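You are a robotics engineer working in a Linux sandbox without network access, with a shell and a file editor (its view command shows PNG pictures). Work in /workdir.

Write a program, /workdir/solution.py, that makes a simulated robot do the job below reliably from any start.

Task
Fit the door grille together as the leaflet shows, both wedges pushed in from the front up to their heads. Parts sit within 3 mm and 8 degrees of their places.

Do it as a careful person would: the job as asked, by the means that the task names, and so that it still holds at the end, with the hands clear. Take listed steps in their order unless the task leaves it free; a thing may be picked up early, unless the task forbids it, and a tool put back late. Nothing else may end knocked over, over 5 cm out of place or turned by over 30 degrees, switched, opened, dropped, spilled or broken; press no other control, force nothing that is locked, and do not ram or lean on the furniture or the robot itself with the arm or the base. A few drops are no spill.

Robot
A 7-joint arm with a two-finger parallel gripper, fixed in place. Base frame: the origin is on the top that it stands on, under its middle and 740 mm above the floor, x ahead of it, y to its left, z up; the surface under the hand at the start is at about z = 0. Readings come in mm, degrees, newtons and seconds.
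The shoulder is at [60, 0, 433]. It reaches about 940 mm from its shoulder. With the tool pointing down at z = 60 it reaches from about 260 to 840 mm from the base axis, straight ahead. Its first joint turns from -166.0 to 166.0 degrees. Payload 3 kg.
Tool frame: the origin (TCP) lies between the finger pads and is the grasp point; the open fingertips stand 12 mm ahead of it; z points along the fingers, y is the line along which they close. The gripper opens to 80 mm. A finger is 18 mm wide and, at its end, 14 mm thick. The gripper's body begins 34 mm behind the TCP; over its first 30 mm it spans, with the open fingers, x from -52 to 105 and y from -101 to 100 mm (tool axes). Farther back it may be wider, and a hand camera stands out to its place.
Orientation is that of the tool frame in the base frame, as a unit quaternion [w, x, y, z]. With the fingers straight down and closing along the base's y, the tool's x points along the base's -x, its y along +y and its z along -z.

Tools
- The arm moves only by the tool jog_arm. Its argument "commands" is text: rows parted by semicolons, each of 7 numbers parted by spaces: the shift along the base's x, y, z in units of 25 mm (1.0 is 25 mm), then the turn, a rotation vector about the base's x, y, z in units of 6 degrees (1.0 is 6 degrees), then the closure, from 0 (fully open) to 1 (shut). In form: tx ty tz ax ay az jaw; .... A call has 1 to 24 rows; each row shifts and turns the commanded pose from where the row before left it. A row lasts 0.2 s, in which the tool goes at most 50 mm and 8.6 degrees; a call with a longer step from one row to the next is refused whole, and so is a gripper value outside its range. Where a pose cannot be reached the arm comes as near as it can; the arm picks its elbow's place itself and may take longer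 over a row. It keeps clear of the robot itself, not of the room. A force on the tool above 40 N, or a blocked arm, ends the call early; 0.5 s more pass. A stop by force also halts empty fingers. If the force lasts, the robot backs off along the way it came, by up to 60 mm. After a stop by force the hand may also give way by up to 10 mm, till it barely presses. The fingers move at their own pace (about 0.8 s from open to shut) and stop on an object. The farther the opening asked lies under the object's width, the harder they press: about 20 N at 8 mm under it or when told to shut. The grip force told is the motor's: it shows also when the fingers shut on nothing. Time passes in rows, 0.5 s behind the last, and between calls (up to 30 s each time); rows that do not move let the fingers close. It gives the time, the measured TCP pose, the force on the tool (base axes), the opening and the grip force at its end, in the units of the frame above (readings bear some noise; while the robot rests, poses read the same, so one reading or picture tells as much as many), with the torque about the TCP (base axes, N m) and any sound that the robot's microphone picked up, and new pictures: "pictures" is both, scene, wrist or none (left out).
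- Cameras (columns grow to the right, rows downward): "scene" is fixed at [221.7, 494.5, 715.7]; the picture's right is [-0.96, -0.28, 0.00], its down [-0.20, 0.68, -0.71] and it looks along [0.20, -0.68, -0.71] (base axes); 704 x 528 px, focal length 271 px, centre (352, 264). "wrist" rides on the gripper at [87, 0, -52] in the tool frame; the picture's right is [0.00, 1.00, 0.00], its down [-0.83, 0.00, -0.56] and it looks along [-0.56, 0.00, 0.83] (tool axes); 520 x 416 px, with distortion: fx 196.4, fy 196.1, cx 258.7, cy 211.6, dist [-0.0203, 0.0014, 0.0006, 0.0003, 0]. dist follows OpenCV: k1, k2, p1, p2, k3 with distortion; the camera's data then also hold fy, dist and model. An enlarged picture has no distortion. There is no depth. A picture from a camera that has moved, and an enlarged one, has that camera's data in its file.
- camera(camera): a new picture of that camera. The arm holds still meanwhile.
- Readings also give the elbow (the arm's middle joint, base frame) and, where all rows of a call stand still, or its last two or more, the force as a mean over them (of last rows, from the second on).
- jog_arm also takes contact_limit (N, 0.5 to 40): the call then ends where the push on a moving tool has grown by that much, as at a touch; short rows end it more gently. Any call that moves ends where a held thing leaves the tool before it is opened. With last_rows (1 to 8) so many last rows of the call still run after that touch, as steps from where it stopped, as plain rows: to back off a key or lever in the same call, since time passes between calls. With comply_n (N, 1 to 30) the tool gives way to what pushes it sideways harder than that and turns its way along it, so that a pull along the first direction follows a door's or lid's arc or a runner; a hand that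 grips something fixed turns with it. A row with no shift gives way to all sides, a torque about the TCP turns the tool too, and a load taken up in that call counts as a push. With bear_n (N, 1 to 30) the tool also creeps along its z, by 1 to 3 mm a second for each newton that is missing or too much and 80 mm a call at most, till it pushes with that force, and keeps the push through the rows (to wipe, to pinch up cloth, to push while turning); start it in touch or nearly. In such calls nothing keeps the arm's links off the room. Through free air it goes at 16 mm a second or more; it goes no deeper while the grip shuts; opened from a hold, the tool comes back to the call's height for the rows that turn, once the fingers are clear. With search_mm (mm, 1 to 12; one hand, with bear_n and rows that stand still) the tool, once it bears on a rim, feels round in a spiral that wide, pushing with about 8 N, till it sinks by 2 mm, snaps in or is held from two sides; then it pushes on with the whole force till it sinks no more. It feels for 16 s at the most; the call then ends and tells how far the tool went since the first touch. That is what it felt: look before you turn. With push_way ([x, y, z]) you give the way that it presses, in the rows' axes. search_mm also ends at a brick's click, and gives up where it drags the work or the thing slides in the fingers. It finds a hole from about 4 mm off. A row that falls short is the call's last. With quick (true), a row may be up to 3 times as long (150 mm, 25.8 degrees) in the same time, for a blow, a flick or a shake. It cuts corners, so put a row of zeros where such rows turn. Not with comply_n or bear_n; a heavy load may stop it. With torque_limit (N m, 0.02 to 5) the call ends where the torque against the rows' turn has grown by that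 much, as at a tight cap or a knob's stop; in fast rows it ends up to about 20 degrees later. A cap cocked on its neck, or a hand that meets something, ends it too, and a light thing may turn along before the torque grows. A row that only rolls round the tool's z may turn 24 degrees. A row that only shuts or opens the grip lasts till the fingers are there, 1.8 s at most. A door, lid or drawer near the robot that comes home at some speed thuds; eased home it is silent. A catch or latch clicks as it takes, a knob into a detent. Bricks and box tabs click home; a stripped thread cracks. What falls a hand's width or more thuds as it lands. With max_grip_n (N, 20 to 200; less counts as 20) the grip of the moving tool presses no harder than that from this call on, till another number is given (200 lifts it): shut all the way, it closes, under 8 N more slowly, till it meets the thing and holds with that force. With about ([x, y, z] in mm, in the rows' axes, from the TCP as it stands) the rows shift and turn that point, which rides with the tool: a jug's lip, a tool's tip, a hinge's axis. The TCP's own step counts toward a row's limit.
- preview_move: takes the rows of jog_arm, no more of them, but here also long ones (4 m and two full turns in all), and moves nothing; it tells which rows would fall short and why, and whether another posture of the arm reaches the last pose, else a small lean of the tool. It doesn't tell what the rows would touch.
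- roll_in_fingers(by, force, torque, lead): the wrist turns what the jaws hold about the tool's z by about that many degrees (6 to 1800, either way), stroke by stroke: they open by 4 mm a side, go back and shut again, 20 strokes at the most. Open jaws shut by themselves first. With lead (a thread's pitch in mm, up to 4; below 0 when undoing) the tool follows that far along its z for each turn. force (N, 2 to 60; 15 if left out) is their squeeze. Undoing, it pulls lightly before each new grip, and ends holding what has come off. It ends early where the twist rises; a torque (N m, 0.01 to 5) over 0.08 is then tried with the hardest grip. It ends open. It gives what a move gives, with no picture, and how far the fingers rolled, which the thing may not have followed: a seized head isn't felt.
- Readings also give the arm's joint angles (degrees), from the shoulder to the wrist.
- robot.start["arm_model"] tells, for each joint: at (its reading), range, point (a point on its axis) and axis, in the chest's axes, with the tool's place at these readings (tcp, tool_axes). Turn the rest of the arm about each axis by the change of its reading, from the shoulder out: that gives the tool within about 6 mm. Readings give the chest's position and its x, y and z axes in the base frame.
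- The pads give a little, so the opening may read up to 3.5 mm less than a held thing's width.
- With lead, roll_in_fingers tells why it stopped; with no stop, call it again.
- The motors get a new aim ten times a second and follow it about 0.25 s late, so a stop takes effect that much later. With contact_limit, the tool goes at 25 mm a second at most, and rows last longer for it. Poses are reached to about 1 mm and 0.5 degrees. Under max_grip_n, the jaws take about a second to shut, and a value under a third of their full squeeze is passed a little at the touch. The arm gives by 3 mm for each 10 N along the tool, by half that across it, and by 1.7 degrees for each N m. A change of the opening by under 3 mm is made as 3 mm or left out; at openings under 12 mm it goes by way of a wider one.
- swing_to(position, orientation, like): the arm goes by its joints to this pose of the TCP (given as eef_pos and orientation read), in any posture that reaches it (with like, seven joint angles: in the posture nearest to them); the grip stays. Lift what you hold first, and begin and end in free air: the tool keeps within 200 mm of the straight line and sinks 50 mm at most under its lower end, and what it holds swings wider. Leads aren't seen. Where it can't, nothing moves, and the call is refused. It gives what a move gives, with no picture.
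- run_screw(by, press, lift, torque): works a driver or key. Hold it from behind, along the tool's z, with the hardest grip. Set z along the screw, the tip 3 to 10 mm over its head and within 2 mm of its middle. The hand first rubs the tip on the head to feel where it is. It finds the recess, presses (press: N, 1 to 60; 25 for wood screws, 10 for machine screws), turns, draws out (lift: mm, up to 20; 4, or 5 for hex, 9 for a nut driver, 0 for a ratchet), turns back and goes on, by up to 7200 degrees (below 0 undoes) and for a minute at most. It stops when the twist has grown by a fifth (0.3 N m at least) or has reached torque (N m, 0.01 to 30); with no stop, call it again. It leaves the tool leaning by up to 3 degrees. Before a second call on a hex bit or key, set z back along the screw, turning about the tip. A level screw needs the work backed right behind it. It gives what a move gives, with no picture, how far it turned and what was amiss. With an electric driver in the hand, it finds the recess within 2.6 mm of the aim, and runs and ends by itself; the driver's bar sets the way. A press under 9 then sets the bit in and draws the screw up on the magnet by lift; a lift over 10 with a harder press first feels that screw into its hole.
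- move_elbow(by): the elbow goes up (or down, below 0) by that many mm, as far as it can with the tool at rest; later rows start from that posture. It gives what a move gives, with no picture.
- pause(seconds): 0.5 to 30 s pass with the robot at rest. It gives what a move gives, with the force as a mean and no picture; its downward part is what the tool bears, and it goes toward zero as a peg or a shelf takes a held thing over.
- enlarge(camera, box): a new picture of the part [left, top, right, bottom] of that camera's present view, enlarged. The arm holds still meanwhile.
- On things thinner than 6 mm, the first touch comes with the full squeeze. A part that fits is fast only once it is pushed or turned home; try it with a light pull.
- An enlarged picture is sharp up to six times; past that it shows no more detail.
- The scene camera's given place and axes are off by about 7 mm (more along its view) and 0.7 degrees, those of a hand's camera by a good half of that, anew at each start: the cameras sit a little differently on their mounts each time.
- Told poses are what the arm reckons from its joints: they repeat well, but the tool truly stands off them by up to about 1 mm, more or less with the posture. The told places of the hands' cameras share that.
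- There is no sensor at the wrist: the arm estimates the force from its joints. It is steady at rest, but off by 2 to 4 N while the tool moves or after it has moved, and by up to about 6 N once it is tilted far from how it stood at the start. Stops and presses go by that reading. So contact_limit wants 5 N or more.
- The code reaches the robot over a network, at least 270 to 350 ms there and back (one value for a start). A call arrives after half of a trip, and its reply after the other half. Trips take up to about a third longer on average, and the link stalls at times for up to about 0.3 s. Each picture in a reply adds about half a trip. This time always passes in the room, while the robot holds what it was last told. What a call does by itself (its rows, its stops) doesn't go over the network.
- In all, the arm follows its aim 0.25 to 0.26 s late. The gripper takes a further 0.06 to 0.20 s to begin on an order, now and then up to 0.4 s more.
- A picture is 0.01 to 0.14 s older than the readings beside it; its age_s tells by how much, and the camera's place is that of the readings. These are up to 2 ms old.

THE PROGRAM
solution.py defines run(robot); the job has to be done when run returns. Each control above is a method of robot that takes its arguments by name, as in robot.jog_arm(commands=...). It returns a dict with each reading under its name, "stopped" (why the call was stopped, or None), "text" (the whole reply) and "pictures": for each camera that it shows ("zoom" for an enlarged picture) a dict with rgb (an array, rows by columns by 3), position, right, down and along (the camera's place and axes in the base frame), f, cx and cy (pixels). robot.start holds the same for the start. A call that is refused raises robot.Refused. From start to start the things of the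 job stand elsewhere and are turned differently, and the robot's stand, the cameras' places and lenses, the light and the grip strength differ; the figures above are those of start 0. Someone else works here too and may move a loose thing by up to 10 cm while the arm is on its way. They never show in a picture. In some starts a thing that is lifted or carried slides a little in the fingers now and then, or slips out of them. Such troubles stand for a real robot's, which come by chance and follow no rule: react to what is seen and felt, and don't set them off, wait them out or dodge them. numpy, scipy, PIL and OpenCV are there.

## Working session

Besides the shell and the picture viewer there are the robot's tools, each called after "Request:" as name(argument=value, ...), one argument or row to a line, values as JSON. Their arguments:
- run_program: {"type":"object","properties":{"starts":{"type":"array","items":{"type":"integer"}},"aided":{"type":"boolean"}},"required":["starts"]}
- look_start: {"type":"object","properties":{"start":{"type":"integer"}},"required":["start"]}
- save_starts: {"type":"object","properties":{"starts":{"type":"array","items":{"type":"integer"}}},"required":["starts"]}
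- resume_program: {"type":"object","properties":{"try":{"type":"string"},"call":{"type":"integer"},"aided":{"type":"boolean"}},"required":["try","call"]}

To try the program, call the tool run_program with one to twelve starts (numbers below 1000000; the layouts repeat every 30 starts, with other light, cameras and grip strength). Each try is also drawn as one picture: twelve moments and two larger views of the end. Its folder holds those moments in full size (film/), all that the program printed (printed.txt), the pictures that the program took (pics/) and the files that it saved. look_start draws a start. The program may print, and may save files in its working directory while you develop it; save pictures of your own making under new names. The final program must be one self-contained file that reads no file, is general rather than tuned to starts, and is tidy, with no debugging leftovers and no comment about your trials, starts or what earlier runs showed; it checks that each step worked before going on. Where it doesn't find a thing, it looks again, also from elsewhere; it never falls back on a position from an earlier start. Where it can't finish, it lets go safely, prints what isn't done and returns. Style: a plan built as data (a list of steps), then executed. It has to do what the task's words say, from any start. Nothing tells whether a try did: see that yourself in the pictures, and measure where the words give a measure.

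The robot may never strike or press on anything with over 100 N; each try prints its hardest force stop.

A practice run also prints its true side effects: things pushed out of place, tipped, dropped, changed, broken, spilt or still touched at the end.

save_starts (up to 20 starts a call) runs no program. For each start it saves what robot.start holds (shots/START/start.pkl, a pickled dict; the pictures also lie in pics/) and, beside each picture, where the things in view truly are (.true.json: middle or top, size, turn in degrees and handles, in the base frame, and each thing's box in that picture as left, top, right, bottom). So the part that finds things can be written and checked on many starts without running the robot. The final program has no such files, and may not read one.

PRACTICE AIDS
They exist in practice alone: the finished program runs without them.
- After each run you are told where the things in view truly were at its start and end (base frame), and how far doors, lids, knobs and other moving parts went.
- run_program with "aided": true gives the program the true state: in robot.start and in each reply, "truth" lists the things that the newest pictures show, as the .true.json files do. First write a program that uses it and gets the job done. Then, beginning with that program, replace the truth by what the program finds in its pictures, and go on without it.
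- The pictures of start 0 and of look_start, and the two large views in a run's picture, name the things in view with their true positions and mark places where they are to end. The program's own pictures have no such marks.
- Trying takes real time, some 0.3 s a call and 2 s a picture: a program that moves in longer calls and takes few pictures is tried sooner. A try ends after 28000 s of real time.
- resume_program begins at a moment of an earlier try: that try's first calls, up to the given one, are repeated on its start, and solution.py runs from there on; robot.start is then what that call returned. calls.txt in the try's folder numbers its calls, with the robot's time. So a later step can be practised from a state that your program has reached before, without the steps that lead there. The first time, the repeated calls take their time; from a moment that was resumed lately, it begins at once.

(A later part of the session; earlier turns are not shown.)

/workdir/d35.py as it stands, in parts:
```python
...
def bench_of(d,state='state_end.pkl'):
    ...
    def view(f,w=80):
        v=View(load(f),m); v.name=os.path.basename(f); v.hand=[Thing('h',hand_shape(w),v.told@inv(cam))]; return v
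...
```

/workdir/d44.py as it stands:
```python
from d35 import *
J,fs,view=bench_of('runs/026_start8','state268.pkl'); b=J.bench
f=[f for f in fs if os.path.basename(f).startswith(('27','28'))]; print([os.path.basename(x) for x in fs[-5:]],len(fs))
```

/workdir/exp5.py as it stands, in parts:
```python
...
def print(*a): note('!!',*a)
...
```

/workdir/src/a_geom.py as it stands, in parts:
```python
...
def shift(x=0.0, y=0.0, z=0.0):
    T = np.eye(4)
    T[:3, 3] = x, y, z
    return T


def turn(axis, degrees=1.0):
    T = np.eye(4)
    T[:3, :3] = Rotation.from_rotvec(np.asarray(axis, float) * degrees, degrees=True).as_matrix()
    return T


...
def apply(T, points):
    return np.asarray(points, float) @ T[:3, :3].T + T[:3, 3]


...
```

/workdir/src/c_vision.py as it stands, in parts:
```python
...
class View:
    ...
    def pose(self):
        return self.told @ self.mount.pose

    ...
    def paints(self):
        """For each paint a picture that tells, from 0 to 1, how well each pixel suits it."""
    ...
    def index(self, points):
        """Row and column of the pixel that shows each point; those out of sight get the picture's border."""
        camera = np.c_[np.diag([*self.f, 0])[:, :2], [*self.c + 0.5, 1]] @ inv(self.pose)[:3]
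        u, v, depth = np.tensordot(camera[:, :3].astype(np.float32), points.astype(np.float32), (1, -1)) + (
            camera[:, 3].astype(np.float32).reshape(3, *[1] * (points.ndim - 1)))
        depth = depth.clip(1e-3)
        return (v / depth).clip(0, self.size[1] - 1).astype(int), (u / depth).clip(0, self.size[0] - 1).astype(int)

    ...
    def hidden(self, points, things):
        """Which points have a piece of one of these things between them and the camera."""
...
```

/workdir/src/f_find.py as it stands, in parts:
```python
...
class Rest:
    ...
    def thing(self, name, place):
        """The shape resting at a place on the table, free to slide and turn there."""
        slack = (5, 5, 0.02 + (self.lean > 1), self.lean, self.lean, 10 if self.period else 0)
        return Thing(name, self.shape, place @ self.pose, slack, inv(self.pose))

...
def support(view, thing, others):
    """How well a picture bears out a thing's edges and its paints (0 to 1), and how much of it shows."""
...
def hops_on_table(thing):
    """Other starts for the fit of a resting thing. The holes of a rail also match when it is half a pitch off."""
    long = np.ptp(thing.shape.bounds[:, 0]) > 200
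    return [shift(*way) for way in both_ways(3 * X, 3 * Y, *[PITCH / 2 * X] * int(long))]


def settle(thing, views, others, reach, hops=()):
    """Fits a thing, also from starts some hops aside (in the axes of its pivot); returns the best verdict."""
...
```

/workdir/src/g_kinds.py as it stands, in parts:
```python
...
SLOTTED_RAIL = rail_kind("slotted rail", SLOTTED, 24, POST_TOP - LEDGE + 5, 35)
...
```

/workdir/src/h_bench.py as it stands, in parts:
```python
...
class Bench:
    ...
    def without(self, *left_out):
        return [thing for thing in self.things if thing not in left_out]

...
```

```bash
cd /workdir && cat src/h_bench.py; cat d35.py; cat lg.sh ov.py ed.py
```

```text
# ---------------------------------------------------------------------------
# The bench: what stands where, and how to get about between it all
# ---------------------------------------------------------------------------

CLEAR, SURE, LIKELY = 0.4, 0.28, 0.18       # verdicts on a find
REACH = 880
CLIMBS = 30                                 # how many steps the search for a way into free air may try


class Bench:
    def __init__(self, arm):
        self.arm = arm
        self.things = [Thing("stand", STAND, np.eye(4))]
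        self.loose = []                     # those of the things that are parts still to be fitted
        self.phantoms = []                  # sightings that a closer look did not bear out
        self.held = None                    # the part in the fingers, in the tool frame
        self.base = np.eye(4)               # the table under the frame, with -y to the front
        self.body = Thing("body", BODY, np.eye(4))
        self.planes = [(0, 0, 1, -280)]     # until the bench is known, the hand stays high
        self.cells = np.mgrid[-REACH:REACH + 1:10, -REACH:REACH + 1:10, 0:1].T[0].astype(float)
        self.votes = np.zeros(self.cells.shape[:2])     # pictures that show bare table in a cell, less those that don't
        self.bare = self.votes > 0

    def named(self, name):
        return [thing for thing in self.things if thing.name == name]

    def without(self, *left_out):
        return [thing for thing in self.things if thing not in left_out]

    def add_loose(self, part):
        self.things.append(part)
        self.loose.append(part)

    def forget(self, thing):
        self.things, self.loose = self.without(thing), [part for part in self.loose if part is not thing]

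    def room(self, things=None):
        clouds = [thing.cloud for thing in (self.things if things is None else things)]
        return Room(self.arm.chain, np.concatenate(clouds), self.planes)

    # -- getting about --

    def steps_from(self, pose):
        """Poses a short step away: first the usual ways up, then ways round an obstacle."""
        out = unit((pose[:3, 3] - self.arm.chain.points[0]) * (1, 1, 0))
        side, here = np.cross(Z, out), shift(*pose[:3, 3])
        yield from (shift(*45 * unit(way)) @ pose for way in (Z, -pose[:3, 2], Z + out, Z - out))
        yield from (shift(*30 * way) @ pose for way in both_ways(out, side))
        for axis in both_ways(out, side, Z):
            yield shift(z=25) @ here @ turn(axis, 10) @ inv(here) @ pose

    def climbs(self, room, wary, pose, joints=None):
        """Ways from a pose out into free air, each with the posture at its end."""
        arm = self.arm
        least = np.minimum(Room.LEAST, room.gaps(pose, arm.span, self.held) - 0.5)
        ways, seen = [(0.0, [pose], arm.chain.solve(pose) if joints is None else joints)], set()
        for _ in range(CLIMBS):
            if not ways:
                return
            _, way, joints = ways.pop()
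            if joints is not None and wary.swing_is_free(joints, joints, arm.span, self.held):
                yield way, joints
            for step in self.steps_from(way[-1]):
                key = tuple(np.round(twist(inv(pose) @ step) / (20, 20, 20, 8, 8, 8)))
                toll = math.inf if key in seen else room.toll([way[-1], step][joints is None:], arm.span, self.held,
                                                              least, joints)
                if toll < 10:
                    seen.add(key)
                    after = arm.chain.solve(step, joints)
                    tight = (30 - np.r_[wary.gaps(step, arm.span, self.held), wary.links_gap(after)]).clip(0).sum()
                    ways.append((toll / 4 + tight / 25 + abs(450 - step[2, 3]) / 40 + len(way) / 3
                                 + max(after[3] - 145, 0) / 15, [*way, step], after))
            ways.sort(key=lambda entry: -entry[0])

    def detour(self, first, last):
        """A posture half way between two others, with the tool high over the front of the frame; None if none."""
        pose = self.arm.chain.forward((first + last) / 2)[0]
        pose[:3, 3] = apply(self.base, (0, -60, 450))
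        return self.arm.chain.solve(pose, (first + last) / 2)

    def route(self, goal):
        """A way up, the postures to swing through and a way down to a goal; None if there is none."""
        arm, room = self.arm, self.room()
        if room.toll([goal], arm.span, self.held) == math.inf:
            return None
        if ((apart(arm.aim, goal) < (120, 20)).all()
                and room.toll([arm.aim, goal], arm.span, self.held, np.full(3, 8), arm.joints) < 3):
            return [goal], [], []
        wary, ups, downs = self.room([*self.things, self.body]), [], []
        for up, down in zip_longest(self.climbs(room, wary, arm.aim, arm.joints), self.climbs(room, wary, goal)):
            ups, downs = ups + [up] * bool(up), downs + [down] * bool(down)
            ends = [pair for pair in product(ups, downs) if pair[0] is up or pair[1] is down]
            routes = [(rise[1:], [first, last], sink[-2::-1]) for (rise, first), (sink, last) in ends]
            routes.sort(key=lambda route: len(route[0]) + len(route[2]))
            routes += [(rise, [first, via, last], sink) for rise, (first, last), sink in routes[-1:]
                       if len(ends) > 5 and (via := self.detour(first, last)) is not None]
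            for route in routes:
                if all(wary.swing_is_free(*pair, arm.span, self.held) for pair in pairwise(route[1])):
                    return route
        return None

    def glide(self, poses):
        """Goes straight from pose to pose, feeling its way where room is scarce; tells whether it got there."""
        arm, room = self.arm, self.room()
        gaps = [room.gaps(pose, arm.span, self.held).min()
                for a, b in pairwise([arm.aim, *poses]) for pose in between(a, b, 12)]
        return arm.line(*poses, **({"pace": 5, "contact_limit": 12} if min(gaps, default=40) < 6 else {}))

    def travel(self, goal):
        """Goes to a pose; tells whether there was a way. The route is made anew if the arm's posture drifts off it."""
        arm = self.arm
        for _ in range(8):
            route = self.route(goal)
            if route is None:
                break
            up, postures, down = route
            went = self.glide(up)
            if went and postures:
                if not self.room([*self.things, self.body]).swing_is_free(arm.joints, postures[1], arm.span, self.held, 4):
                    continue
                went = all(arm.swing(joints) for joints in postures[1:]) and self.glide(down)
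            if not went:
                raise Setback("the arm was stopped on its way")
            return True
        return False

    def get_clear(self):
        ways = self.climbs(self.room(), self.room([*self.things, self.body]), self.arm.aim, self.arm.joints)
        for way, _ in islice(ways, 1):
            self.glide(way[1:])

    # -- looking --

    def look_at(self, points, bearing=90.0, slant=25.0, distance=420.0, screens=None):
        """A picture of some points, as nearly as can be along a bearing (90: from the front) and a slant.

        It is taken past some things that may screen them, by default the tall ones."""
        screens = screens or self.named("stand") + self.named("leaflet")
        arm, middle = self.arm, (points.min(0) + points.max(0)) / 2
        sight = apply(turn(Z, yaw_of(self.base) + bearing) @ turn(Y, -slant), -Z)
        poses = [arm.facing(middle, distance + more, yaw_of(self.base) + yaw, tilt)
                 for yaw in range(0, 360, 45) for tilt in (-6, 9, 22, 34, 48, 62) for more in (0, 90)]
        room, costs = self.room([*self.things, self.body]), []
        for pose in poses:
            arm.lens.told = pose @ arm.camera
            blocked = arm.lens.hidden(points[::1 + len(points) // 40] + Z, screens)
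            costs.append(angle(arm.lens.told[:3, 2], sight) + 0.3 * angle(pose[:3, 2], -Z) + 60 * blocked.mean()
                         + np.linalg.norm(arm.lens.told[:3, 3] - middle) / 12)
        for k in np.argsort(costs)[:60]:
            if room.toll([poses[k]], arm.span, self.held) < 1 and self.travel(poses[k]):
                break
        return arm.view(points)

    def close_up(self, part, bearing, slant):
        return self.look_at(part.corners, bearing, slant, 270, self.without(part))

    def note_bare_table(self, view):
        """Keeps track of where the table top, all in one piece, is bare."""
        at = view.index(self.cells)
        self.votes += view.unexplained(self.things)[at] * np.sign(view.paints[TABLE][at] - 0.4)
        bare = (self.votes > 0) & (np.linalg.norm(self.cells, axis=2) < REACH)
        for plane in self.planes[1:]:
            bare &= self.cells @ plane[:3] + plane[3] > 0
        pieces = ndimage.label(ndimage.binary_opening(bare, iterations=1))[0]
        near = pieces[np.linalg.norm(self.cells - self.base[:3, 3], axis=2) < 250]
        self.bare = np.isin(pieces, near[near > 0])

    def places(self, centre, radius, step):
        """Points of the table top around a centre, as far as its extent is known."""
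        places = grid(centre * (1, 1, 0), radius, step)
        if self.bare.any():
            for side in ConvexHull(self.cells[self.bare, :2]).equations:
                places = places[places[:, :2] @ side[:2] + side[2] < 10]
        return places

    def shelves(self, places):
        """The points above these places that lie on level tops of things."""
        for thing in self.things:
            for corners, _ in thing.shape.pieces:
                corners = apply(thing.pose, corners)
                top = corners[corners[:, 2] > corners[:, 2].max() - 0.8]
                if len(top) == 4 and np.ptp(top, axis=0).max() > 60:
                    sides = ConvexHull(top[:, :2]).equations
                    yield places[(places[:, :2] @ sides[:, :2].T + sides[:, 2]).max(1) < 0] + Z * top[0, 2]

    def spots(self, part, rest):
        """Places on free table for a resting part, well apart from each other and each with a cost, best first."""
        covered = cKDTree(np.r_[self.cells[~self.bare, :2], self.room(self.without(part)).cloud[:, :2]])
        places = self.places(self.base[:3, 3], 500, 20)
        places = places[np.abs(np.linalg.norm(places, axis=1) - 520) < 200]
        footprint, spots = apply(rest.pose, part.shape.cloud[::5]), []
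        for yaw in range(0, 360, 15):
            turned = turn(Z, yaw_of(self.base) + yaw)
            clear = covered.query((places[:, None] + apply(turned, footprint))[..., :2])[0].min(1, initial=60)
            costs = np.where(clear > 10, (60 - clear) / 15 + np.linalg.norm(places - part.middle, axis=1) / 400, np.inf)
            while costs.min() < np.inf:
                place = places[costs.argmin()]
                spots.append((costs.min(), shift(*place) @ turned))
                costs[np.linalg.norm(places - place, axis=1) < 65] = np.inf
        return sorted(spots, key=lambda spot: spot[0])

    def sightings(self, kind, views, centre, radius, count, fallen):
        """Things of a kind that these pictures may show, each with its score. Fallen ones may lie on or lean on others."""
        rough = []
        for rest in (*kind.rests, *((*kind.fallen, *kind.leaning) if fallen else ())):
            places = self.places(centre, radius, rest.step)
            if fallen and not rest.height and rest not in kind.leaning:
                places = np.concatenate([places, *self.shelves(places)])
            for k, (paint, place) in enumerate(proposals(views, self.things, rest, places, yaw_of(self.base))):
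                if k >= (2 * count + 3 if sum(entry[0] > SURE for entry in rough) >= count else 12 if fallen else 24):
                    break
                thing = rest.thing(kind.name, place)
                showing = [view for view in views if support(view, thing, self.things)[2] > 0.3]
                if showing and not any(overlaps(thing, other) for other in self.things + self.phantoms):
                    weight = min(paint, 1) ** 0.5
                    rough.append((weight * settle(thing, showing, self.things, 1.6 * rest.step), weight, thing, showing))
        rough.sort(key=lambda entry: -entry[0])
        for score, weight, thing, showing in rough[:count + 2]:
            if score > 0.05:
                score = settle(thing, showing, self.things, 1.5, hops_on_table(thing))
                yield weight * (loosen(thing, showing, self.things, score) if fallen and showing[1:] else score), thing

    def find(self, wanted, views, centre, radius, least, fallen=False):
        """Adds to the things the best sightings of the kinds listed, one for each entry; returns them."""
        sightings = [(score, kind, thing) for kind in dict.fromkeys(wanted)
                     for score, thing in self.sightings(kind, views, centre, radius, wanted.count(kind), fallen)]
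        wanted, found = list(wanted), []
        for score, kind, thing in sorted(sightings, key=lambda sighting: -sighting[0]):
            share = 0.2 if thing.pose[2, 2] > 0.95 else 0.07        # upright parts reach into their holders
            if score > least and kind in wanted and not any(
                    overlaps(thing, other, share) or overlaps(other, thing) for other in self.things):
                wanted.remove(kind)
                self.things.append(thing)
                found.append(thing)
                self.loose += [thing] * (kind.name in KINDS)
        return found

    def missing(self, wanted):
        """Those of the kinds listed for which no loose part is known."""
        return list((Counter(wanted) - Counter(KINDS[part.name] for part in self.loose)).elements())

    def find_parts(self, wanted, views, centre, radius, fallen):
        """Finds missing parts, the long ones before those that could be taken for a piece of them.

        Returns those that need a closer look."""
        doubtful = []
        for long, least in product((True, False), (SURE, (SURE + LIKELY) / 2, LIKELY)[::1 + fallen]):
            kinds = [kind for kind in self.missing(wanted) if bool(kind.leaning) == long]
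            found = self.find(kinds, views, centre, radius, least, fallen)
            doubtful += found if fallen or least < SURE else []
        return doubtful

    def confirm(self, part, views):
        """Fits a loose part to new pictures; tells whether it is there. One that lies otherwise is taken anew."""
        self.forget(part)
        trial = replace(part)
        score = settle(trial, views, self.things, 4, hops_on_table(part))
        if score < CLEAR and self.find([KINDS[part.name]], views, part.middle, 35, max(1.2 * score, SURE), True):
            return False
        if score > LIKELY:
            part.pose = trial.pose
            self.add_loose(part)
        return score > LIKELY

    def examine(self, part, bearing):
        """Measures a loose part anew from two sides, however it lies, or forgets it if it isn't there."""
        views = [self.close_up(part, bearing + aside, 35) for aside in (-45, 45)]
        self.forget(part)
        if not self.find([KINDS[part.name]], views, part.middle, 35, LIKELY, True):
            self.phantoms.append(part)

    def search(self, wanted, patches, bearings, views, fallen):
        """Adds pictures of some patches of the table to the views, and finds missing parts on those patches."""
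        for bearing, patch in product(bearings, patches):
            views.append(self.look_at(patch, bearing, 28))
            self.note_bare_table(views[-1])
        corners = np.concatenate(patches)
        centre = corners.mean(0)
        for part in self.find_parts(wanted, views, centre, np.linalg.norm(corners - centre, axis=1).max(), fallen):
            self.examine(part, bearings[0] + 20)

    def restock(self, wanted, near):
        """Looks from ever new sides for missing parts: around a point first, then all over the table."""
        around = [apply(shift(*near[:2]) @ turn(Z, yaw_of(self.base)), rect(330, 330, 0))]
        views, self.phantoms = [], []
        for patches, bearings in ((around, (50, 130)), (around, (230, 310)), (self.patches(), (45,)),
                                  (self.patches(), (135,)), (around, (0, 180)), (self.patches(), (270,))):
            if self.missing(wanted):
                self.search(wanted, patches, bearings, views, True)
        self.phantoms = []

    # -- getting to know the bench --

    def find_frame(self, aside):
        arm = self.arm
        shoulder = arm.chain.points[0] * (1, 1, 0)
        above = shift(*shoulder) @ turn(Z, yaw_of(np.c_[arm.pose[:3, 3] - shoulder])) @ shift(380, 0, 520)
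        for yaw, tilt in ((0, 15), (50, 5), (-50, 5), (0, -15)):
            self.travel(above @ turn(Z, yaw + aside) @ turn(Y, tilt) @ DOWN)
            picture = arm.view()
            for colour in commonest_colours(picture, grid(arm.pose[:3, 3] * (0.7, 0.7, 0), 350, 12)):
                arm.mount.table_colour = colour
                for frame in self.find([GRILLE_FRAME], [copy(picture)], np.zeros(3), REACH - 150, 0.22):
                    beside = [np.linspace((-170, y, 0), (170, y, 0), 40) for y in both_ways(46, 56)]
                    arm.mount.table_colour = commonest_colours(picture, apply(frame.pose, np.concatenate(beside)))[0]
                    return frame, picture
        raise Setback("the frame of the grille is not to be seen")

    def calibrate(self, frame, views, pad_views):
        """Measures the frame and the wrist camera's mount together, from pictures of several sides.

        The finger tips then tell where the camera sits, and the frame how it is turned."""
        mount, rough, trials = self.arm.mount, frame.pose, []
        for x, y in product((0, 9, -9), repeat=2):
            frame.pose, mount.pose = shift(*rough[:2, 3]) @ turn(Z, yaw_of(rough)) @ shift(x, y), np.eye(4)
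            frame.slack, mount.slack = (10, 10, 0, 0, 0, 3), (0.5, 0.5, 0.5, 0.05, 0.05, 0.05)
            fit([frame], views, mounts=[mount], reaches=np.repeat((14, 12, 10, 8, 6, 4), 2), spacing=8)
            frame.slack, mount.slack = (10, 10, 0, 0, 0, 3), (4, 4, 4, 0.5, 0.5, 0.5)
            fit([frame], views, mounts=[mount], reaches=(4, 3, 2, 2, 1.5, 1, 1, 0.7, 0.7))
            trials.append((min(support(view, frame, [])[0] for view in views), frame.pose, mount.pose))
        score, frame.pose, mount.pose = max(trials, key=lambda trial: trial[0])
        if score < 0.3:
            raise Setback("the frame could not be measured")
        mount.pivot, mount.slack = inv(self.arm.camera @ mount.pose), (1, 1, 1, 0, 0, 0)
        fit([Thing("pads", PADS, np.eye(4))], pad_views, mounts=[mount], reaches=(2.5, 2, 1.5, 1, 0.7, 0.5, 0.5))
        mount.slack = (0, 0, 0, 0.3, 0.3, 0.3)
        fit([frame], views, mounts=[mount], reaches=(3, 2, 1.5, 1.5, 1, 1, 1))
        self.base = frame.pose

    def find_front(self, frame):
        """Finds the leaflet, which stands behind the grille, and turns the frame's axes to suit."""
        views = []
        for bearing in (0, 180, 90, 270):
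            views.append(self.look_at(grid(self.base[:3, 3], 480, 60), bearing, 10, 520))
            for leaflet in self.find([LEAFLET_STAND], views, self.base[:3, 3], 450, 0.22):
                if (leaflet.middle - frame.middle) @ self.base[:3, 1] < 0:
                    frame.pose, self.base = frame.pose @ turn(Z, 180), self.base @ turn(Z, 180)
                views.append(self.look_at(grid(leaflet.middle, 380, 60), 90, 30, 480))
                self.forget(leaflet)
                if not self.find([LEAFLET_STAND], views, leaflet.middle, 250, 0.22):
                    self.things.append(leaflet)
                back = self.base[:3, 1]
                self.planes = [(0, 0, 1, 0), np.r_[-back, (self.things[-1].corners @ back).max() + 20]]
                return views
        raise Setback("the leaflet is not to be seen")

    def patches(self):
        """Squares that cover the table within reach, in rows along the grille."""
        local = apply(inv(self.base), self.cells[self.bare])
        square = np.floor(local[:, :2] / 280 + (0.5, 0.9)).astype(int)
        keys, counts = np.unique(square, axis=0, return_counts=True)
        keys = sorted(keys[counts > 90], key=lambda key: (key[1], key[0] * (-1) ** abs(key[1])))
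        return [apply(self.base @ shift(*(key - (0, 0.4)) * 280), rect(330, 330, 0)) for key in keys]

    def explore(self, wanted, aside):
        """Finds everything on the bench. All looks at the frame are taken some degrees aside."""
        frame, overview = self.find_frame(aside)
        self.base = frame.pose
        views, pad_views = [], []
        for bearing, slant in ((0, 30), (90, 20), (180, 25), (270, 25)):
            views.append(self.look_at(frame.corners, bearing + aside, slant, 340))
            pad_views += self.arm.pad_views()
        self.calibrate(frame, views, pad_views)
        for view in (overview, *self.find_front(frame)):
            self.note_bare_table(view)
        self.search(wanted, self.patches(), (90,), views, False)
        self.find(HOLDERS, views, self.base[:3, 3], 600, 0.08)
from dev import *
from types import SimpleNamespace as NS
def bench_of(d,state='state_end.pkl'):
    W=pickle.load(open(f'{d}/{state}','rb')); m=Mount((1,)*6,W['mount'],W['colour']); cam=untwist(np.median(W['cam'],0))
    vs=[]
    for f in sorted(glob.glob(d+'/pics/*.png')):
        if '000_' in f: continue
        vs.append(f)
    def view(f,w=80):
        v=View(load(f),m); v.name=os.path.basename(f); v.hand=[Thing('h',hand_shape(w),v.told@inv(cam))]; return v
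    J=Job(NS(start=W['start'])); b,a=J.bench,J.arm
    SHAPES={k.name:k.shape for k in (*KINDS.values(),GRILLE_FRAME,LEAFLET_STAND,*HOLDERS)}; SHAPES['stand']=STAND
    b.things=[Thing(n,SHAPES[n],p,s,v) for n,p,s,v in W['things']]; b.loose=[b.things[i] for i in W['loose']]
    J.fitted={PLAN[k]:b.things[i] for k,i in W['fitted'].items()}; b.base,b.planes,b.bare,b.votes=W['base'],W['planes'],W['bare'],W.get('votes'); J.truth=W.get('truth')
    a.mount=m; a.lens.mount=m; a.camera_readings,a.aim,a.pose,a.joints,a.opening,a.width,J.barred=(W[k] for k in 'cam aim pose joints opening width barred'.split())
    return J,vs,view
if __name__=='__main__':
  ims=[]
  for s in (5,8):
    J,fs,view=bench_of(f'runs/025_start{s}'); b=J.bench; vs=[view(f) for f in fs[-4:]]
    T={5:(21,-646,133),8:(506,-7,-125)}[s]; rest=LEAFLET_STAND.rests[0]; t=rest.thing('l',shift(*T[:2])@turn(Z,T[2]))
    print(s,'true',settle(t,vs,b.things,10),[np.round(support(v,t,b.things),2) for v in vs],t.middle,yaw_of(t.pose))
    for k in (1,4):
        print([(round(float(p),2),pl[:2,3].round()) for p,pl in proposals(vs[:k],b.things,rest,b.places(b.base[:3,3],450,8),yaw_of(b.base),5)])
        print([(round(float(sc),2),th.middle.round(),round(yaw_of(th.pose))) for sc,th in b.sightings(LEAFLET_STAND,[rest],vs[:k],b.base[:3,3],450,1)])
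    v=vs[1]; ims+=[overlay(v,[t],gain=1),cv2.cvtColor((v.paints[PAPER]*255).astype('u1'),8)]
    pts=apply(t.pose,LEAFLET.skin[::20,0]); print(np.percentile((v.colours-v.mount.table_colour)[v.index(pts)],[25,50,75],axis=0))
  tile(ims,2)
#!/bin/bash
grep -v "^  File\|^    \|^Trace\|^<run" /workdir/runs/$1/log.txt | awk -v a=${2:-0} -v b=${3:-9999} '$1>=a && $1<=b' | cut -c1-190
import sys,glob,cv2
from ortho import tile
d,a,b=sys.argv[1],int(sys.argv[2]),int(sys.argv[3]); sc=float(sys.argv[4]) if len(sys.argv)>4 else 1
fs=[f for f in sorted(glob.glob(d+'/o*.jpg')) if a<=int(f.split('/')[-1][1:].split('_')[0])<=b]
ims=[]
for f in fs:
    im=cv2.resize(cv2.imread(f),None,fx=sc,fy=sc,interpolation=cv2.INTER_AREA); cv2.putText(im,f.split('/')[-1][1:-4],(5,im.shape[0]-8),0,0.5,(0,255,255),1); ims.append(im)
tile(ims,min(len(ims),int(3/sc) if len(ims)!=4 else 2 if sc==1 else 4)); print(len(fs))
def sub(p,a,b,new):
    p='/workdir/src/'+p; s=open(p).read(); assert s.count(a)>=1,a; i=s.index(a); j=s.index(b,i) if b else len(s); open(p,'w').write(s[:i]+new+s[j:])
def rep(p,a,new):
    p='/workdir/src/'+p; s=open(p).read(); assert s.count(a)==1,(s.count(a),a); open(p,'w').write(s.replace(a,new))
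```

```bash
cd /workdir && nproc && free -m && cat /sys/fs/cgroup/memory.max 2>/dev/null; df -h /workdir | tail -1; du -sh runs; cat dev.py; ./lg.sh 026_start2 140 175; ./lg.sh 026_start8 262 280
```

```text
2
               total        used        free      shared  buff/cache   available
Mem:            3984         328        3581          13         301        3656
Swap:              0           0           0
/dev/vda        252G  2.7G   79G   4% /
1.2G	runs
import json,glob,sys,pickle,time,os
for _f in sorted(glob.glob('/workdir/src/*.py')): exec(compile(open(_f).read(),_f,'exec'))
from ortho import load,tile,ortho
np.set_printoptions(precision=2,suppress=True,linewidth=180)
def overlay(view,things,gain=1.5,sc=1,spacing=3,others=(),col=(0,255,0)):
    im=np.clip(255*(view.rgb[:,:,::-1]/255.*gain)**0.8,0,255).astype('u1')
    im=cv2.resize(im,None,fx=sc,fy=sc,interpolation=cv2.INTER_CUBIC)
    for t in things:
        P,D,r=view.contour(t,[o for o in (*things,*others) if o is not t],spacing/sc)
        px=(view.project(apply(t.pose,P))[0]+0.5)*sc-0.5
        for p in px: im[int(round(p[1])),int(round(p[0]))]=col
    return im
def label(im,s):
    cv2.putText(im,str(s),(5,18),0,0.55,(0,255,255),1); return im
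SH={'twisted picket':TWISTED,'beaded picket':BEADED,'slotted rail':SLOTTED,'cap rail':CAP,'copper ring':RING,'brass wedge':WEDGE,'ball finial':BALL,'bud finial':BUD,'leaflet':LEAFLET}
def truth(s):
    T=json.load(open(f'/workdir/shots/{s%30}/pics/000_scene.true.json'))['things']
    out=[]
    for t in T:
        if t['name'] in SH:
            sh=SH[t['name']]; p=shift(*t['centre'][:2],t['centre'][2]-sh.bounds[1,2]/2)@turn(Z,t['yaw'])
            if t['name']=='slotted rail' and t['tilt']>20: p=shift(*t['centre'])@turn(Z,t['yaw'])@turn(X,-t['tilt'])@shift(z=-4)
            out.append(Thing(t['name'],sh,p))
    b=[t for t in out if t.name=='beaded picket'][0]; F=shift(z=-8)@b.pose@shift(235,-35)
    if not any(t.name=='leaflet' for t in out): out.append(Thing('leaflet',LEAFLET,F@shift(-100,287)))
    return [Thing('frame',FRAME,F),Thing('rack',RACK,F@shift(-290,35)),Thing('tray',TRAY,F@shift(-280,-95)),Thing('rest',REST,F@shift(0,-131))]+out
DATA={int(d.split('start')[1]):d for d in glob.glob('/workdir/runs/01[12]_start*')}
def views_of(s,mount):
    d=DATA[s]; log,F=pickle.load(open(d+'/log.pkl','rb')); out=[]
    for f in sorted(glob.glob(d+'/pics/*.png')):
        if '000_' in f: continue
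        v=View(load(f),mount); v.name=os.path.basename(f)[:-4]
        k=min(range(len(log)),key=lambda i:np.abs(log[i][1]-v.told).sum()+1e-6*i)
        v.tool=log[k][0]; v.width=log[k][3]; v.hand=[Thing('hand',hand_shape(v.width),v.tool)]; out.append(v)
    return out
142 340s  look_over beaded picket [-0.5 -0.5 0.7] 0.59 TRUE [1.0 -0.2 0] tilt 0/0
142 340s STEP slotted rail
142 340s TAKE slotted rail [167 -278 4.0] cost 3.0 tilt 0 
148 352s  confirm slotted rail False 0.08 [0 0 0 0 0 0] TRUE [2.8 18 8.0] tilt 90/0
148 352s !! slotted rail: it is no longer where it was
148 352s STEP slotted rail
150 357s  find ['slotte'] [('slotte', array([ 170., -260.,   12.]))]
150 357s TAKE slotted rail [170 -260 12] cost 7.6 tilt 0 makeshift to [170 -268]
154 370s  confirm slotted rail True 0.37 [23 0 0 0 0 0.1] TRUE [23 0.4 0] tilt 90/90
154 370s !! slotted rail: it is no longer where it was
154 370s STEP slotted rail
154 370s TAKE slotted rail [147 -260 12] cost 10.6 tilt 0 makeshift to [170 -268]
157 378s  confirm slotted rail True 0.51 [70 0.1 -0.2 0 0 0.2] TRUE [93 1.0 -0.3] tilt 90/90
157 378s !! slotted rail: it is no longer where it was
157 378s STEP slotted rail
163 394s  confirm slotted rail True 0.36 [-74 0 0.8 0 0 0] TRUE [20 -0.2 0.1] tilt 90/90
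163 394s !! slotted rail: there is no way to take it
163 394s STEP slotted rail
163 394s TAKE slotted rail [150 -260 12] cost 10.6 tilt 0 makeshift to [170 -268]
166 402s  confirm slotted rail True 0.51 [76 0.1 -0.7 0 0.1 0.1] TRUE [95 0.9 -0.4] tilt 90/90
166 402s !! slotted rail: it is no longer where it was
166 402s STEP slotted rail
172 417s  confirm slotted rail True 0.37 [-75 0 0.6 0.1 -0.1 0] TRUE [21 -0.1 0.1] tilt 90/90
172 417s !! slotted rail: there is no way to take it
172 417s STEP slotted rail
172 417s TAKE slotted rail [149 -260 12] cost 10.6 tilt 0 makeshift to [170 -268]
175 426s  confirm slotted rail True 0.52 [74 0.1 -0.6 0 0.1 0.1] TRUE [95 0.8 -0.5] tilt 90/90
175 426s !! slotted rail: it is no longer where it was
175 426s STEP slotted rail
263 628s  sight 0.72 free 0.73 [0.3 -0.3 -0.2] hand [0.1 0.2 0 0.4] base [0 0 0] TRUE [0.8 0.8 -0.3] tilt 0/0
264 635s   stop: row 22: the force on the tool changed by as much  [-0.9 -0.5 -3.9]
264 635s  pressed [-0.4 -0.2 0 0.1 0.3 -0.1] F [-0.9 -0.5 -3.9]
268 638s  look_over cap rail [0.2 0.1 -0.8] 0.76 TRUE [0.5 1.4 -0.2] tilt 0/0
268 638s STEP left wedge
268 638s TAKE brass wedge [269 151 10] cost 3.6 tilt 15 
273 659s  confirm brass wedge True 0.21 [-0.4 2.1 0 -0.1 0 -0.2] TRUE [-0.4 1.7 0.5] tilt 0/0
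277 665s  width 11.2
279 672s   stop: n the tool passed its limit at 40 N (the readings [0.1 0.3 -1.3]
279 672s !! left wedge: the arm was stopped on its way
279 672s STEP left wedge
```

```bash
cd /workdir && export OMP_NUM_THREADS=1 OPENBLAS_NUM_THREADS=1 && ls runs/026_start2/ | head -30; python ov.py runs/026_start2 154 157 1; cp pics/t.png pics/t1.png; python ov.py runs/026_start8 273 273 1
```

```text
calls.txt
film
film.png
log.txt
o049_000.jpg
o051_001.jpg
o057_002.jpg
o057_003.jpg
o071_004.jpg
o071_005.jpg
o078_006.jpg
o078_007.jpg
o088_008.jpg
o088_009.jpg
o092_010.jpg
o092_011.jpg
o097_012.jpg
o097_013.jpg
o100_014.jpg
o100_015.jpg
o110_016.jpg
o110_017.jpg
o114_018.jpg
o114_019.jpg
o119_020.jpg
o119_021.jpg
o123_022.jpg
o123_023.jpg
o133_024.jpg
o133_025.jpg
4
1
```

View /workdir/pics/t1.png

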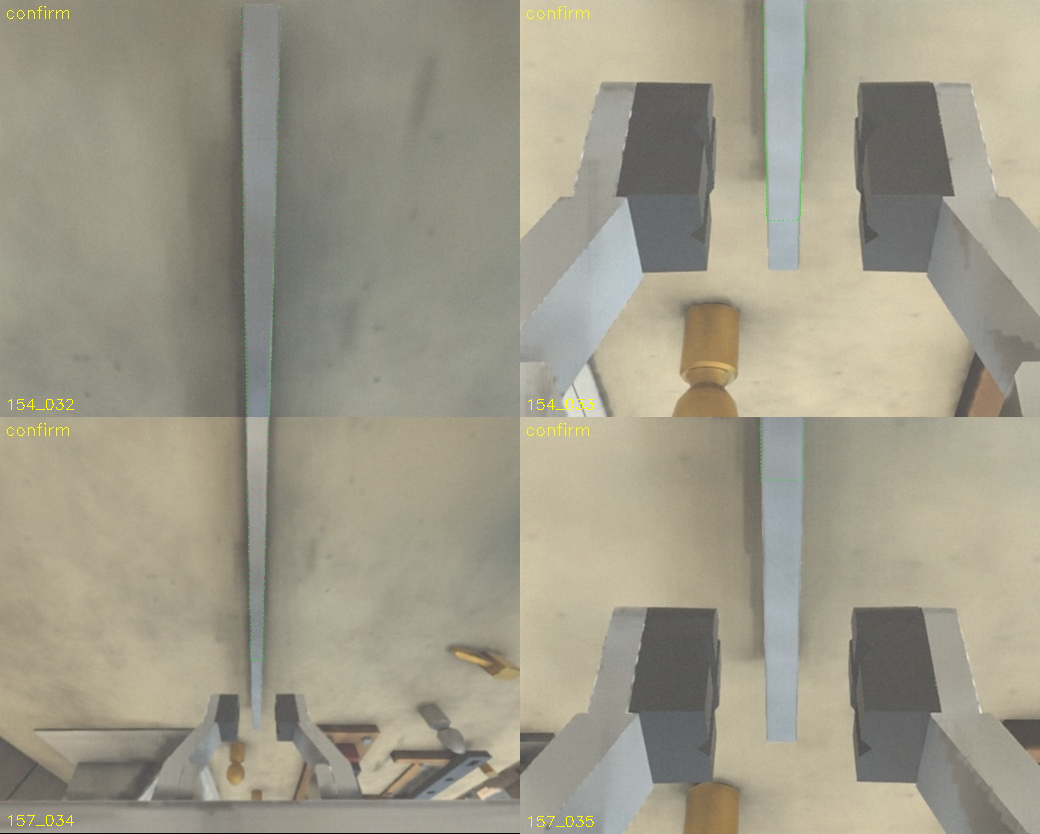

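View /workdir/pics/t.png

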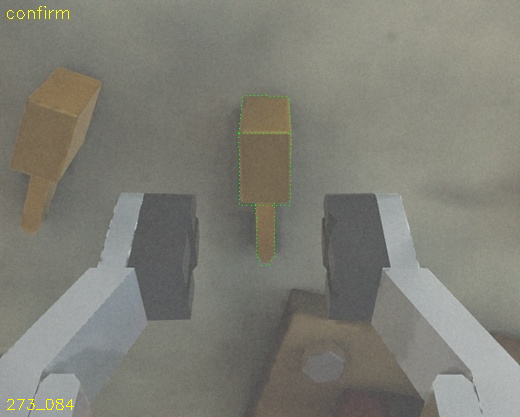

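```bash
cd /workdir && export OMP_NUM_THREADS=1 OPENBLAS_NUM_THREADS=1 && cat > d45.py <<'E'
from d35 import *
def picno(d,call):
    L=open(d+'/calls.txt').read().splitlines()
    k=0
    for l in L:
        w=l.split()
        if not w or not w[0].rstrip(':.').isdigit(): continue
        if 'camera' in l or 'enlarge' in l: k+=1
        if int(w[0].rstrip(':.'))>=call: return k-1
if __name__=='__main__':
  d='runs/026_start8'; J,fs,view=bench_of(d,'state268.pkl'); b=J.bench
  k=picno(d,273); v=view(fs[k],26); print(v.name)
  p=min(b.loose,key=lambda t:np.linalg.norm(t.middle-(269,151,10))); o=b.without(p); print(settle(p,[v],o,4,hops_on_table(p)),support(v,p,o))
  pts=apply(p.pose,p.shape.skin[:,0]); vis=~v.hidden(pts,[p]); print(np.percentile((v.colours-v.mount.table_colour)[v.index(pts[vis])],[10,25,50,75,90],axis=0)); print(v.paints[(slice(None),*v.index(pts[vis]))].astype(float).mean(1))
  print('table',np.median((v.colours-v.mount.table_colour)[20:80,150:400].reshape(-1,3),0))
  d='runs/026_start2'; J,fs,view=bench_of(d,'state150.pkl'); b=J.bench
  k=picno(d,154); vs=[view(fs[k-1],20),view(fs[k],20)]
  p=[t for t in b.loose if t.name=='slotted rail'] or [SLOTTED_RAIL.fallen[1].thing('slotted rail',shift(170,-260)@turn(Z,[t['yaw'] for t in J.truth if t['name']=='slotted rail'][0]))]; p=p[0]; o=b.without(p)
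  for dx in (-50,-25,0,25,50):
    t=replace(p,pose=p.pose@shift(dx)); s=settle(t,vs,o,3); print(dx,t.middle,round(s,2),[np.round(support(v,t,o),2) for v in vs])
E
head -5 runs/026_start2/calls.txt | cut -c1-150; ls runs/026_start2/*.pkl; python d45.py
```

```text
1 2.5 s swing_to
2 2.8 s camera
3 10.5 s swing_to
4 10.9 s enlarge
5 11.4 s enlarge
runs/026_start2/state051.pkl
runs/026_start2/state071.pkl
runs/026_start2/state097.pkl
runs/026_start2/state119.pkl
runs/026_start2/state142.pkl
runs/026_start2/state148.pkl
runs/026_start2/state154.pkl
runs/026_start2/state157.pkl
runs/026_start2/state163.pkl
runs/026_start2/state166.pkl
runs/026_start2/state172.pkl
runs/026_start2/state175.pkl
runs/026_start2/state_end.pkl
runs/026_start2/views.pkl
250_zoom.png
0.40771391803252033 (np.float64(0.635964246844362), np.float64(0.6410956591594357), np.float64(1.0))
[[-0.38  0.05 -0.31]
 [-0.32  0.1  -0.28]
 [-0.21  0.12 -0.2 ]
 [-0.04  0.14 -0.09]
 [-0.02  0.15 -0.03]]
[0.02 0.27 0.   0.01 0.03 0.61 0.  ]
table [ 0.01 -0.01  0.02]Traceback (most recent call last):
  File "/workdir/d45.py", line 16, in <module>
    d='runs/026_start2'; J,fs,view=bench_of(d,'state150.pkl'); b=J.bench
                                   ~~~~~~~~^^^^^^^^^^^^^^^^^^
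  File "/workdir/d35.py", line 4, in bench_of
    W=pickle.load(open(f'{d}/{state}','rb')); m=Mount((1,)*6,W['mount'],W['colour']); cam=untwist(np.median(W['cam'],0))
                  ~~~~^^^^^^^^^^^^^^^^^^^^^
FileNotFoundError: [Errno 2] No such file or directory: 'runs/026_start2/state150.pkl'
```

```bash
cd /workdir && ls runs/026_start8/pics/*.png | xargs -n1 basename | tr '\n' ' ' | cut -c1-2500; echo; grep -n "camera\|enlarge" runs/026_start8/calls.txt | awk '{print $1}' | cut -d: -f1 | tr '\n' ' ' | cut -c1-700; sed -n 266,276p runs/026_start8/calls.txt
```

```text
000_scene.png 000_wrist.png 002_wrist.png 005_zoom.png 006_zoom.png 007_zoom.png 009_zoom.png 011_zoom.png 012_zoom.png 014_zoom.png 016_zoom.png 017_zoom.png 020_zoom.png 021_zoom.png 022_zoom.png 025_wrist.png 028_zoom.png 031_zoom.png 033_zoom.png 036_zoom.png 040_zoom.png 042_zoom.png 045_zoom.png 047_zoom.png 050_zoom.png 054_zoom.png 056_zoom.png 063_zoom.png 064_zoom.png 077_zoom.png 081_zoom.png 082_zoom.png 092_zoom.png 093_zoom.png 097_zoom.png 098_zoom.png 1000_zoom.png 1002_zoom.png 1004_zoom.png 1006_zoom.png 1008_zoom.png 1010_zoom.png 1015_zoom.png 1017_zoom.png 1021_zoom.png 1023_zoom.png 1025_zoom.png 1027_zoom.png 1029_zoom.png 1032_zoom.png 1035_zoom.png 1037_zoom.png 103_zoom.png 1041_zoom.png 1046_zoom.png 104_zoom.png 1051_zoom.png 107_zoom.png 108_zoom.png 118_zoom.png 119_zoom.png 122_zoom.png 123_zoom.png 127_zoom.png 128_zoom.png 132_zoom.png 133_zoom.png 137_zoom.png 138_zoom.png 148_zoom.png 149_zoom.png 152_zoom.png 153_zoom.png 158_zoom.png 159_zoom.png 163_zoom.png 164_zoom.png 174_zoom.png 175_wrist.png 178_zoom.png 179_wrist.png 185_zoom.png 186_zoom.png 188_zoom.png 192_zoom.png 201_zoom.png 205_zoom.png 209_zoom.png 213_zoom.png 222_zoom.png 225_zoom.png 229_zoom.png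 232_zoom.png 234_zoom.png 243_zoom.png 246_zoom.png 250_zoom.png 252_zoom.png 255_zoom.png 263_zoom.png 266_zoom.png 269_zoom.png 274_zoom.png 276_zoom.png 278_zoom.png 280_zoom.png 285_zoom.png 286_zoom.png 295_zoom.png 296_wrist.png 299_zoom.png 300_wrist.png 304_zoom.png 306_zoom.png 311_zoom.png 323_zoom.png 327_zoom.png 330_zoom.png 341_zoom.png 344_zoom.png 348_zoom.png 353_zoom.png 367_zoom.png 373_zoom.png 382_zoom.png 385_zoom.png 389_zoom.png 393_zoom.png 403_zoom.png 406_zoom.png 410_zoom.png 414_zoom.png 424_zoom.png 427_zoom.png 431_zoom.png 436_zoom.png 448_zoom.png 453_zoom.png 462_zoom.png 465_zoom.png 470_zoom.png 473_zoom.png 475_zoom.png 477_zoom.png 479_zoom.png 481_zoom.png 483_zoom.png 485_zoom.png 487_zoom.png 489_zoom.png 491_zoom.png 494_zoom.png 496_zoom.png 498_zoom.png 500_zoom.png 502_zoom.png 505_zoom.png 507_zoom.png 510_zoom.png 512_zoom.png 514_zoom.png 516_zoom.png 519_zoom.png 521_zoom.png 525_zoom.png 527_zoom.png 532_zoom.png 534_zoom.png 536_zoom.png 538_zoom.png 540_zoom.png 543_zoom.png 546_zoom.png 548_zoom.png 553_zoom.png 558_zoom.png 563_zoom.png 565_zoom.png 568_zoom.png 573_zoom.png 579_zoom.png 581_zoom.png 583_zoom.png 585_zoom.png 588_zoom.png 590_zoom.png 593_zoom.png 595_zoom.png 597_zoom.png 599_zoom.png 601

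2 4 5 6 8 9 10 12 13 14 16 17 18 20 22 24 26 28 31 33 35 37 39 41 43 48 49 59 62 63 72 73 76 77 81 82 84 85 94 95 98 99 102 103 107 108 111 112 121 122 125 126 130 131 135 136 145 146 149 150 155 156 158 161 170 173 177 181 189 192 196 198 200 208 211 215 217 219 227 230 233 237 239 241 243 247 248 257 258 261 262 266 267 272 283 287 290 300 303 307 312 325 330 339 342 346 350 359 362 366 370 379 382 386 391 402 407 416 419 423 426 428 430 432 434 436 438 440 442 444 446 448 450 452 454 456 458 461 463 465 467 469 471 475 477 481 483 485 487 489 492 495 497 501 506 511 513 516 521 526 528 530 532 534 536 539 541 543 545 547 549 553 555 559 561 563 565 567 570 573 575 579 584 589 591 594 599 
266 638.9 s enlarge
267 639.5 s enlarge
268 645.9 s jog_arm
269 648.9 s jog_arm
270 656.4 s swing_to
271 659.0 s jog_arm
272 659.4 s enlarge
273 660.2 s preview_move
274 662.5 s jog_arm
275 663.8 s jog_arm
276 665.0 s jog_arm
```

```bash
cd /workdir && export OMP_NUM_THREADS=1 OPENBLAS_NUM_THREADS=1 && sed -i "s#for f in sorted(glob.glob(d+'/pics/\*.png')):#for f in sorted(glob.glob(d+'/pics/*.png'),key=lambda f:int(os.path.basename(f).split('_')[0])):#; s#if '000_' in f: continue#if '/000_' in f: continue#" d35.py && sed -i 's/state150/state148/; s/picno(d,273)/picno(d,272)/; s/picno(d,154)/picno(d,153)/' d45.py && python d45.py; sed -n 150,155p runs/026_start2/calls.txt
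```

```text
311_zoom.png
0.21461120154103408 (np.float64(0.7314124398703158), np.float64(0.2934202234502411), np.float64(1.0))
[[-0.3   0.04 -0.15]
 [-0.28  0.07 -0.11]
 [-0.24  0.08 -0.07]
 [-0.2   0.09 -0.04]
 [-0.17  0.1  -0.02]]
[0.05 0.64 0.   0.01 0.03 0.22 0.  ]
table [-0.02 -0.06  0.06]
-50 [ 120.65 -260.54   12.  ] 0.49 [array([0.94, 0.53, 0.64]), array([0.52, 0.02, 0.09])]
-25 [ 146.57 -260.38   12.  ] 0.39 [array([0.94, 0.44, 0.68]), array([0.52, 0.02, 0.17])]
0 [ 170.32 -260.22   12.  ] 0.19 [array([0.77, 0.29, 0.57]), array([0.84, 0.02, 0.25])]
25 [ 195.01 -260.06   12.  ] 0.06 [array([0.5 , 0.27, 0.31]), array([0.43, 0.01, 0.36])]
50 [ 217.64 -259.93   12.  ] 0.02 [array([0.49, 0.17, 0.21]), array([0.4 , 0.02, 0.52])]
150 370.4 s swing_to
151 370.7 s enlarge
152 371.2 s enlarge
153 378.2 s jog_arm
154 378.6 s camera
155 379.1 s enlarge
```

```bash
cd /workdir && ls runs; for r in 024_start0 026_start7 026_start8 026_start5 026_start2; do echo $r; grep " confirm" runs/$r/log.txt | awk '{for(i=1;i<=NF;i++) if($i=="True"||$i=="False") printf "%s:%s ", substr($4,1,3), $(i+1)}'; echo; grep " sight" runs/$r/log.txt | awk '{printf "%s ", $4}'; echo;  grep "look_over" runs/$r/log.txt | sed 's/.*\] \([0-9.]*\) TRUE.*/\1/; s/.*None \([0-9.]*\).*/N\1/' | cut -c1-5| tr '\n' ' '; echo; done; cat colstat.py | head -40
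```

```text
002_start0
003_start0
004_start0
005_start0
006_start0
007_start0
008_start0
009_start0
009_start3
009_start5
009_start8
011_start16
012_start0
012_start11
012_start12
012_start14
012_start15
012_start18
012_start2
012_start3
012_start4
012_start5
012_start7
012_start9
013_start0
013_start3
014_start7
015_start1
015_start10
015_start13
015_start14
015_start15
015_start16
015_start19
015_start6
016_start10
017_start10
018_start10
019_start10
020_start10
021_start10
022_start10
023_start0
024_start0
025_start1
025_start11
025_start12
025_start13
025_start2
025_start3
025_start4
025_start5
025_start6
025_start7
025_start8
025_start9
026_start2
026_start5
026_start7
026_start8
027_start8
024_start0
twi:0.53 cop:0.63 bra:0.64 bal:0.46 slo:0.69 slo:0.68 twi:0.55 twi:0.52 bea:0.58 slo:0.59 cop:0.74 cop:0.73 cop:0.66 cop:0.73 cap:0.59 bra:0.59 bra:0.63 bra:0.75 bra:0.75 bal:0.37 bal:0.53 bud:0.57 
0.75 0.47 0.39 0.44 0.41 0.60 0.62 0.41 0.40 0.54 0.00 0.72 0.00 0.70 0.00 0.53 0.00 0.69 0.70 0.39 0.37 0.38 0.37 0.38 0.31 0.34 0.33 0.51 0.47 
87 19 109 2 132 2 N0.00 160 3 N0.00 180 3 N0.00 200 4 N0.00 219 4 N0.00 238 5 262 5 282 5 319 6 N0.24 342 7 361 7 380 7 
026_start7
cop:0.52 bal:0.56 slo:0.62 slo:0.64 bal:0.67 bal:0.69 twi:0.55 twi:0.55 bea:0.58 slo:0.46 cop:0.75 cop:0.80 cop:0.67 cop:0.74 cop:0.72 cop:0.70 cap:0.76 bra:0.77 bra:0.71 bal:0.76 bal:0.57 bal:0.78 bal:0.75 bud:0.50 
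0.61 0.50 0.46 0.52 0.48 0.65 0.64 0.44 0.44 0.71 0.00 0.72 0.00 0.76 0.00 0.75 0.00 0.76 0.74 0.47 0.56 0.68 0.67 0.57 0.57 0.50 0.44 0.77 0.79 
0.49 0.49 0.60 N0.00 0.29 N0.00 0.42 N0.00 0.39 0.00 0.61 0.71 0.54 0.51 0.60 0.68 0.53 0.51 0.52 0.38 0.63 0.87 0.73 0.36 0.41 0.78 0.41 0.31 0.63 0.50 0.37 0.29 0.27 N0.22 N0.00 N0.00 N0.00 N0.00 
026_start8
bra:0.57 bal:0.52 cop:0.53 slo:0.78 twi:0.61 twi:0.56 bea:0.47 slo:0.54 cop:0.60 cop:0.68 cop:0.59 cop:0.70 cap:0.77 bra:0.21 bra:0.30 bra:0.21 bra:0.68 bra:0.71 bra:0.73 bal:0.64 bal:0.54 bud:0.67 bud:0.52 bud:0.58 cop:0.00 
0.58 0.56 0.53 0.48 0.50 0.69 0.70 0.41 0.41 0.59 0.00 0.62 0.00 0.70 0.00 0.61 0.00 0.00 0.74 0.72 0.23 0.37 0.31 0.46 0.42 0.51 0.41 0.39 0.38 0.76 0.71 
0.54 0.51 0.60 N0.00 0.66 0.00 0.00 0.58 N0.00 0.58 N0.00 0.55 0.47 0.41 0.55 0.53 0.49 0.35 0.30 0.31 0.76 0.33 0.60 0.39 0.33 0.68 0.38 0.28 0.58 0.40 0.31 0.20 N0.00 N0.00 N0.00 0.00 
026_start5
slo:0.85 slo:0.53 twi:0.62 twi:0.60 bea:0.53 slo:0.53 cop:0.70 cop:0.65 cop:0.66 cop:0.75 cop:0.73 cop:0.71 cap:0.71 bra:0.77 bra:0.74 bra:0.75 bra:0.75 bra:0.79 bra:0.81 bra:0.51 bra:0.78 bra:0.77 bra:0.78 bra:0.77 bra:0.78 bra:0.78 bra:0.77 
0.42 0.60 0.56 0.57 0.51 0.62 0.65 0.43 0.43 0.65 0.00 0.00 0.00 0.00 0.00 0.00 0.00 0.00 0.00 0.00 0.61 0.59 0.00 0.74 0.00 0.73 0.00 0.69 0.00 0.66 0.64 0.65 0.62 
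0.57 0.54 0.59 N0.00 0.61 0.73 0.00 0.42 0.00 0.72 N0.00 0.74 0.43 0.40 0.48 0.64 0.63 0.56 0.64 0.58 0.69 0.84 
026_start2
bea:0.56 cop:0.46 slo:0.66 slo:0.26 twi:0.59 twi:0.63 bea:0.56 slo:0.08 slo:0.37 slo:0.51 slo:0.36 slo:0.51 slo:0.37 slo:0.52 slo:0.35 
0.62 0.58 0.61 0.55 0.59 0.68 
0.57 0.53 0.59 
import pickle,numpy as np
np.set_printoptions(precision=2,suppress=True,linewidth=180)
rows=pickle.load(open('col.pkl','rb'))
for n in sorted({r[2] for r in rows}):
    a=np.concatenate([r[3] for r in rows if r[2]==n and 'zoom' in r[1]])
    print('%-18s'%n,np.percentile(a,5,0),np.median(a,0),np.percentile(a,95,0),'corr',np.corrcoef(a.T)[[0,0,1],[1,2,2]])
```

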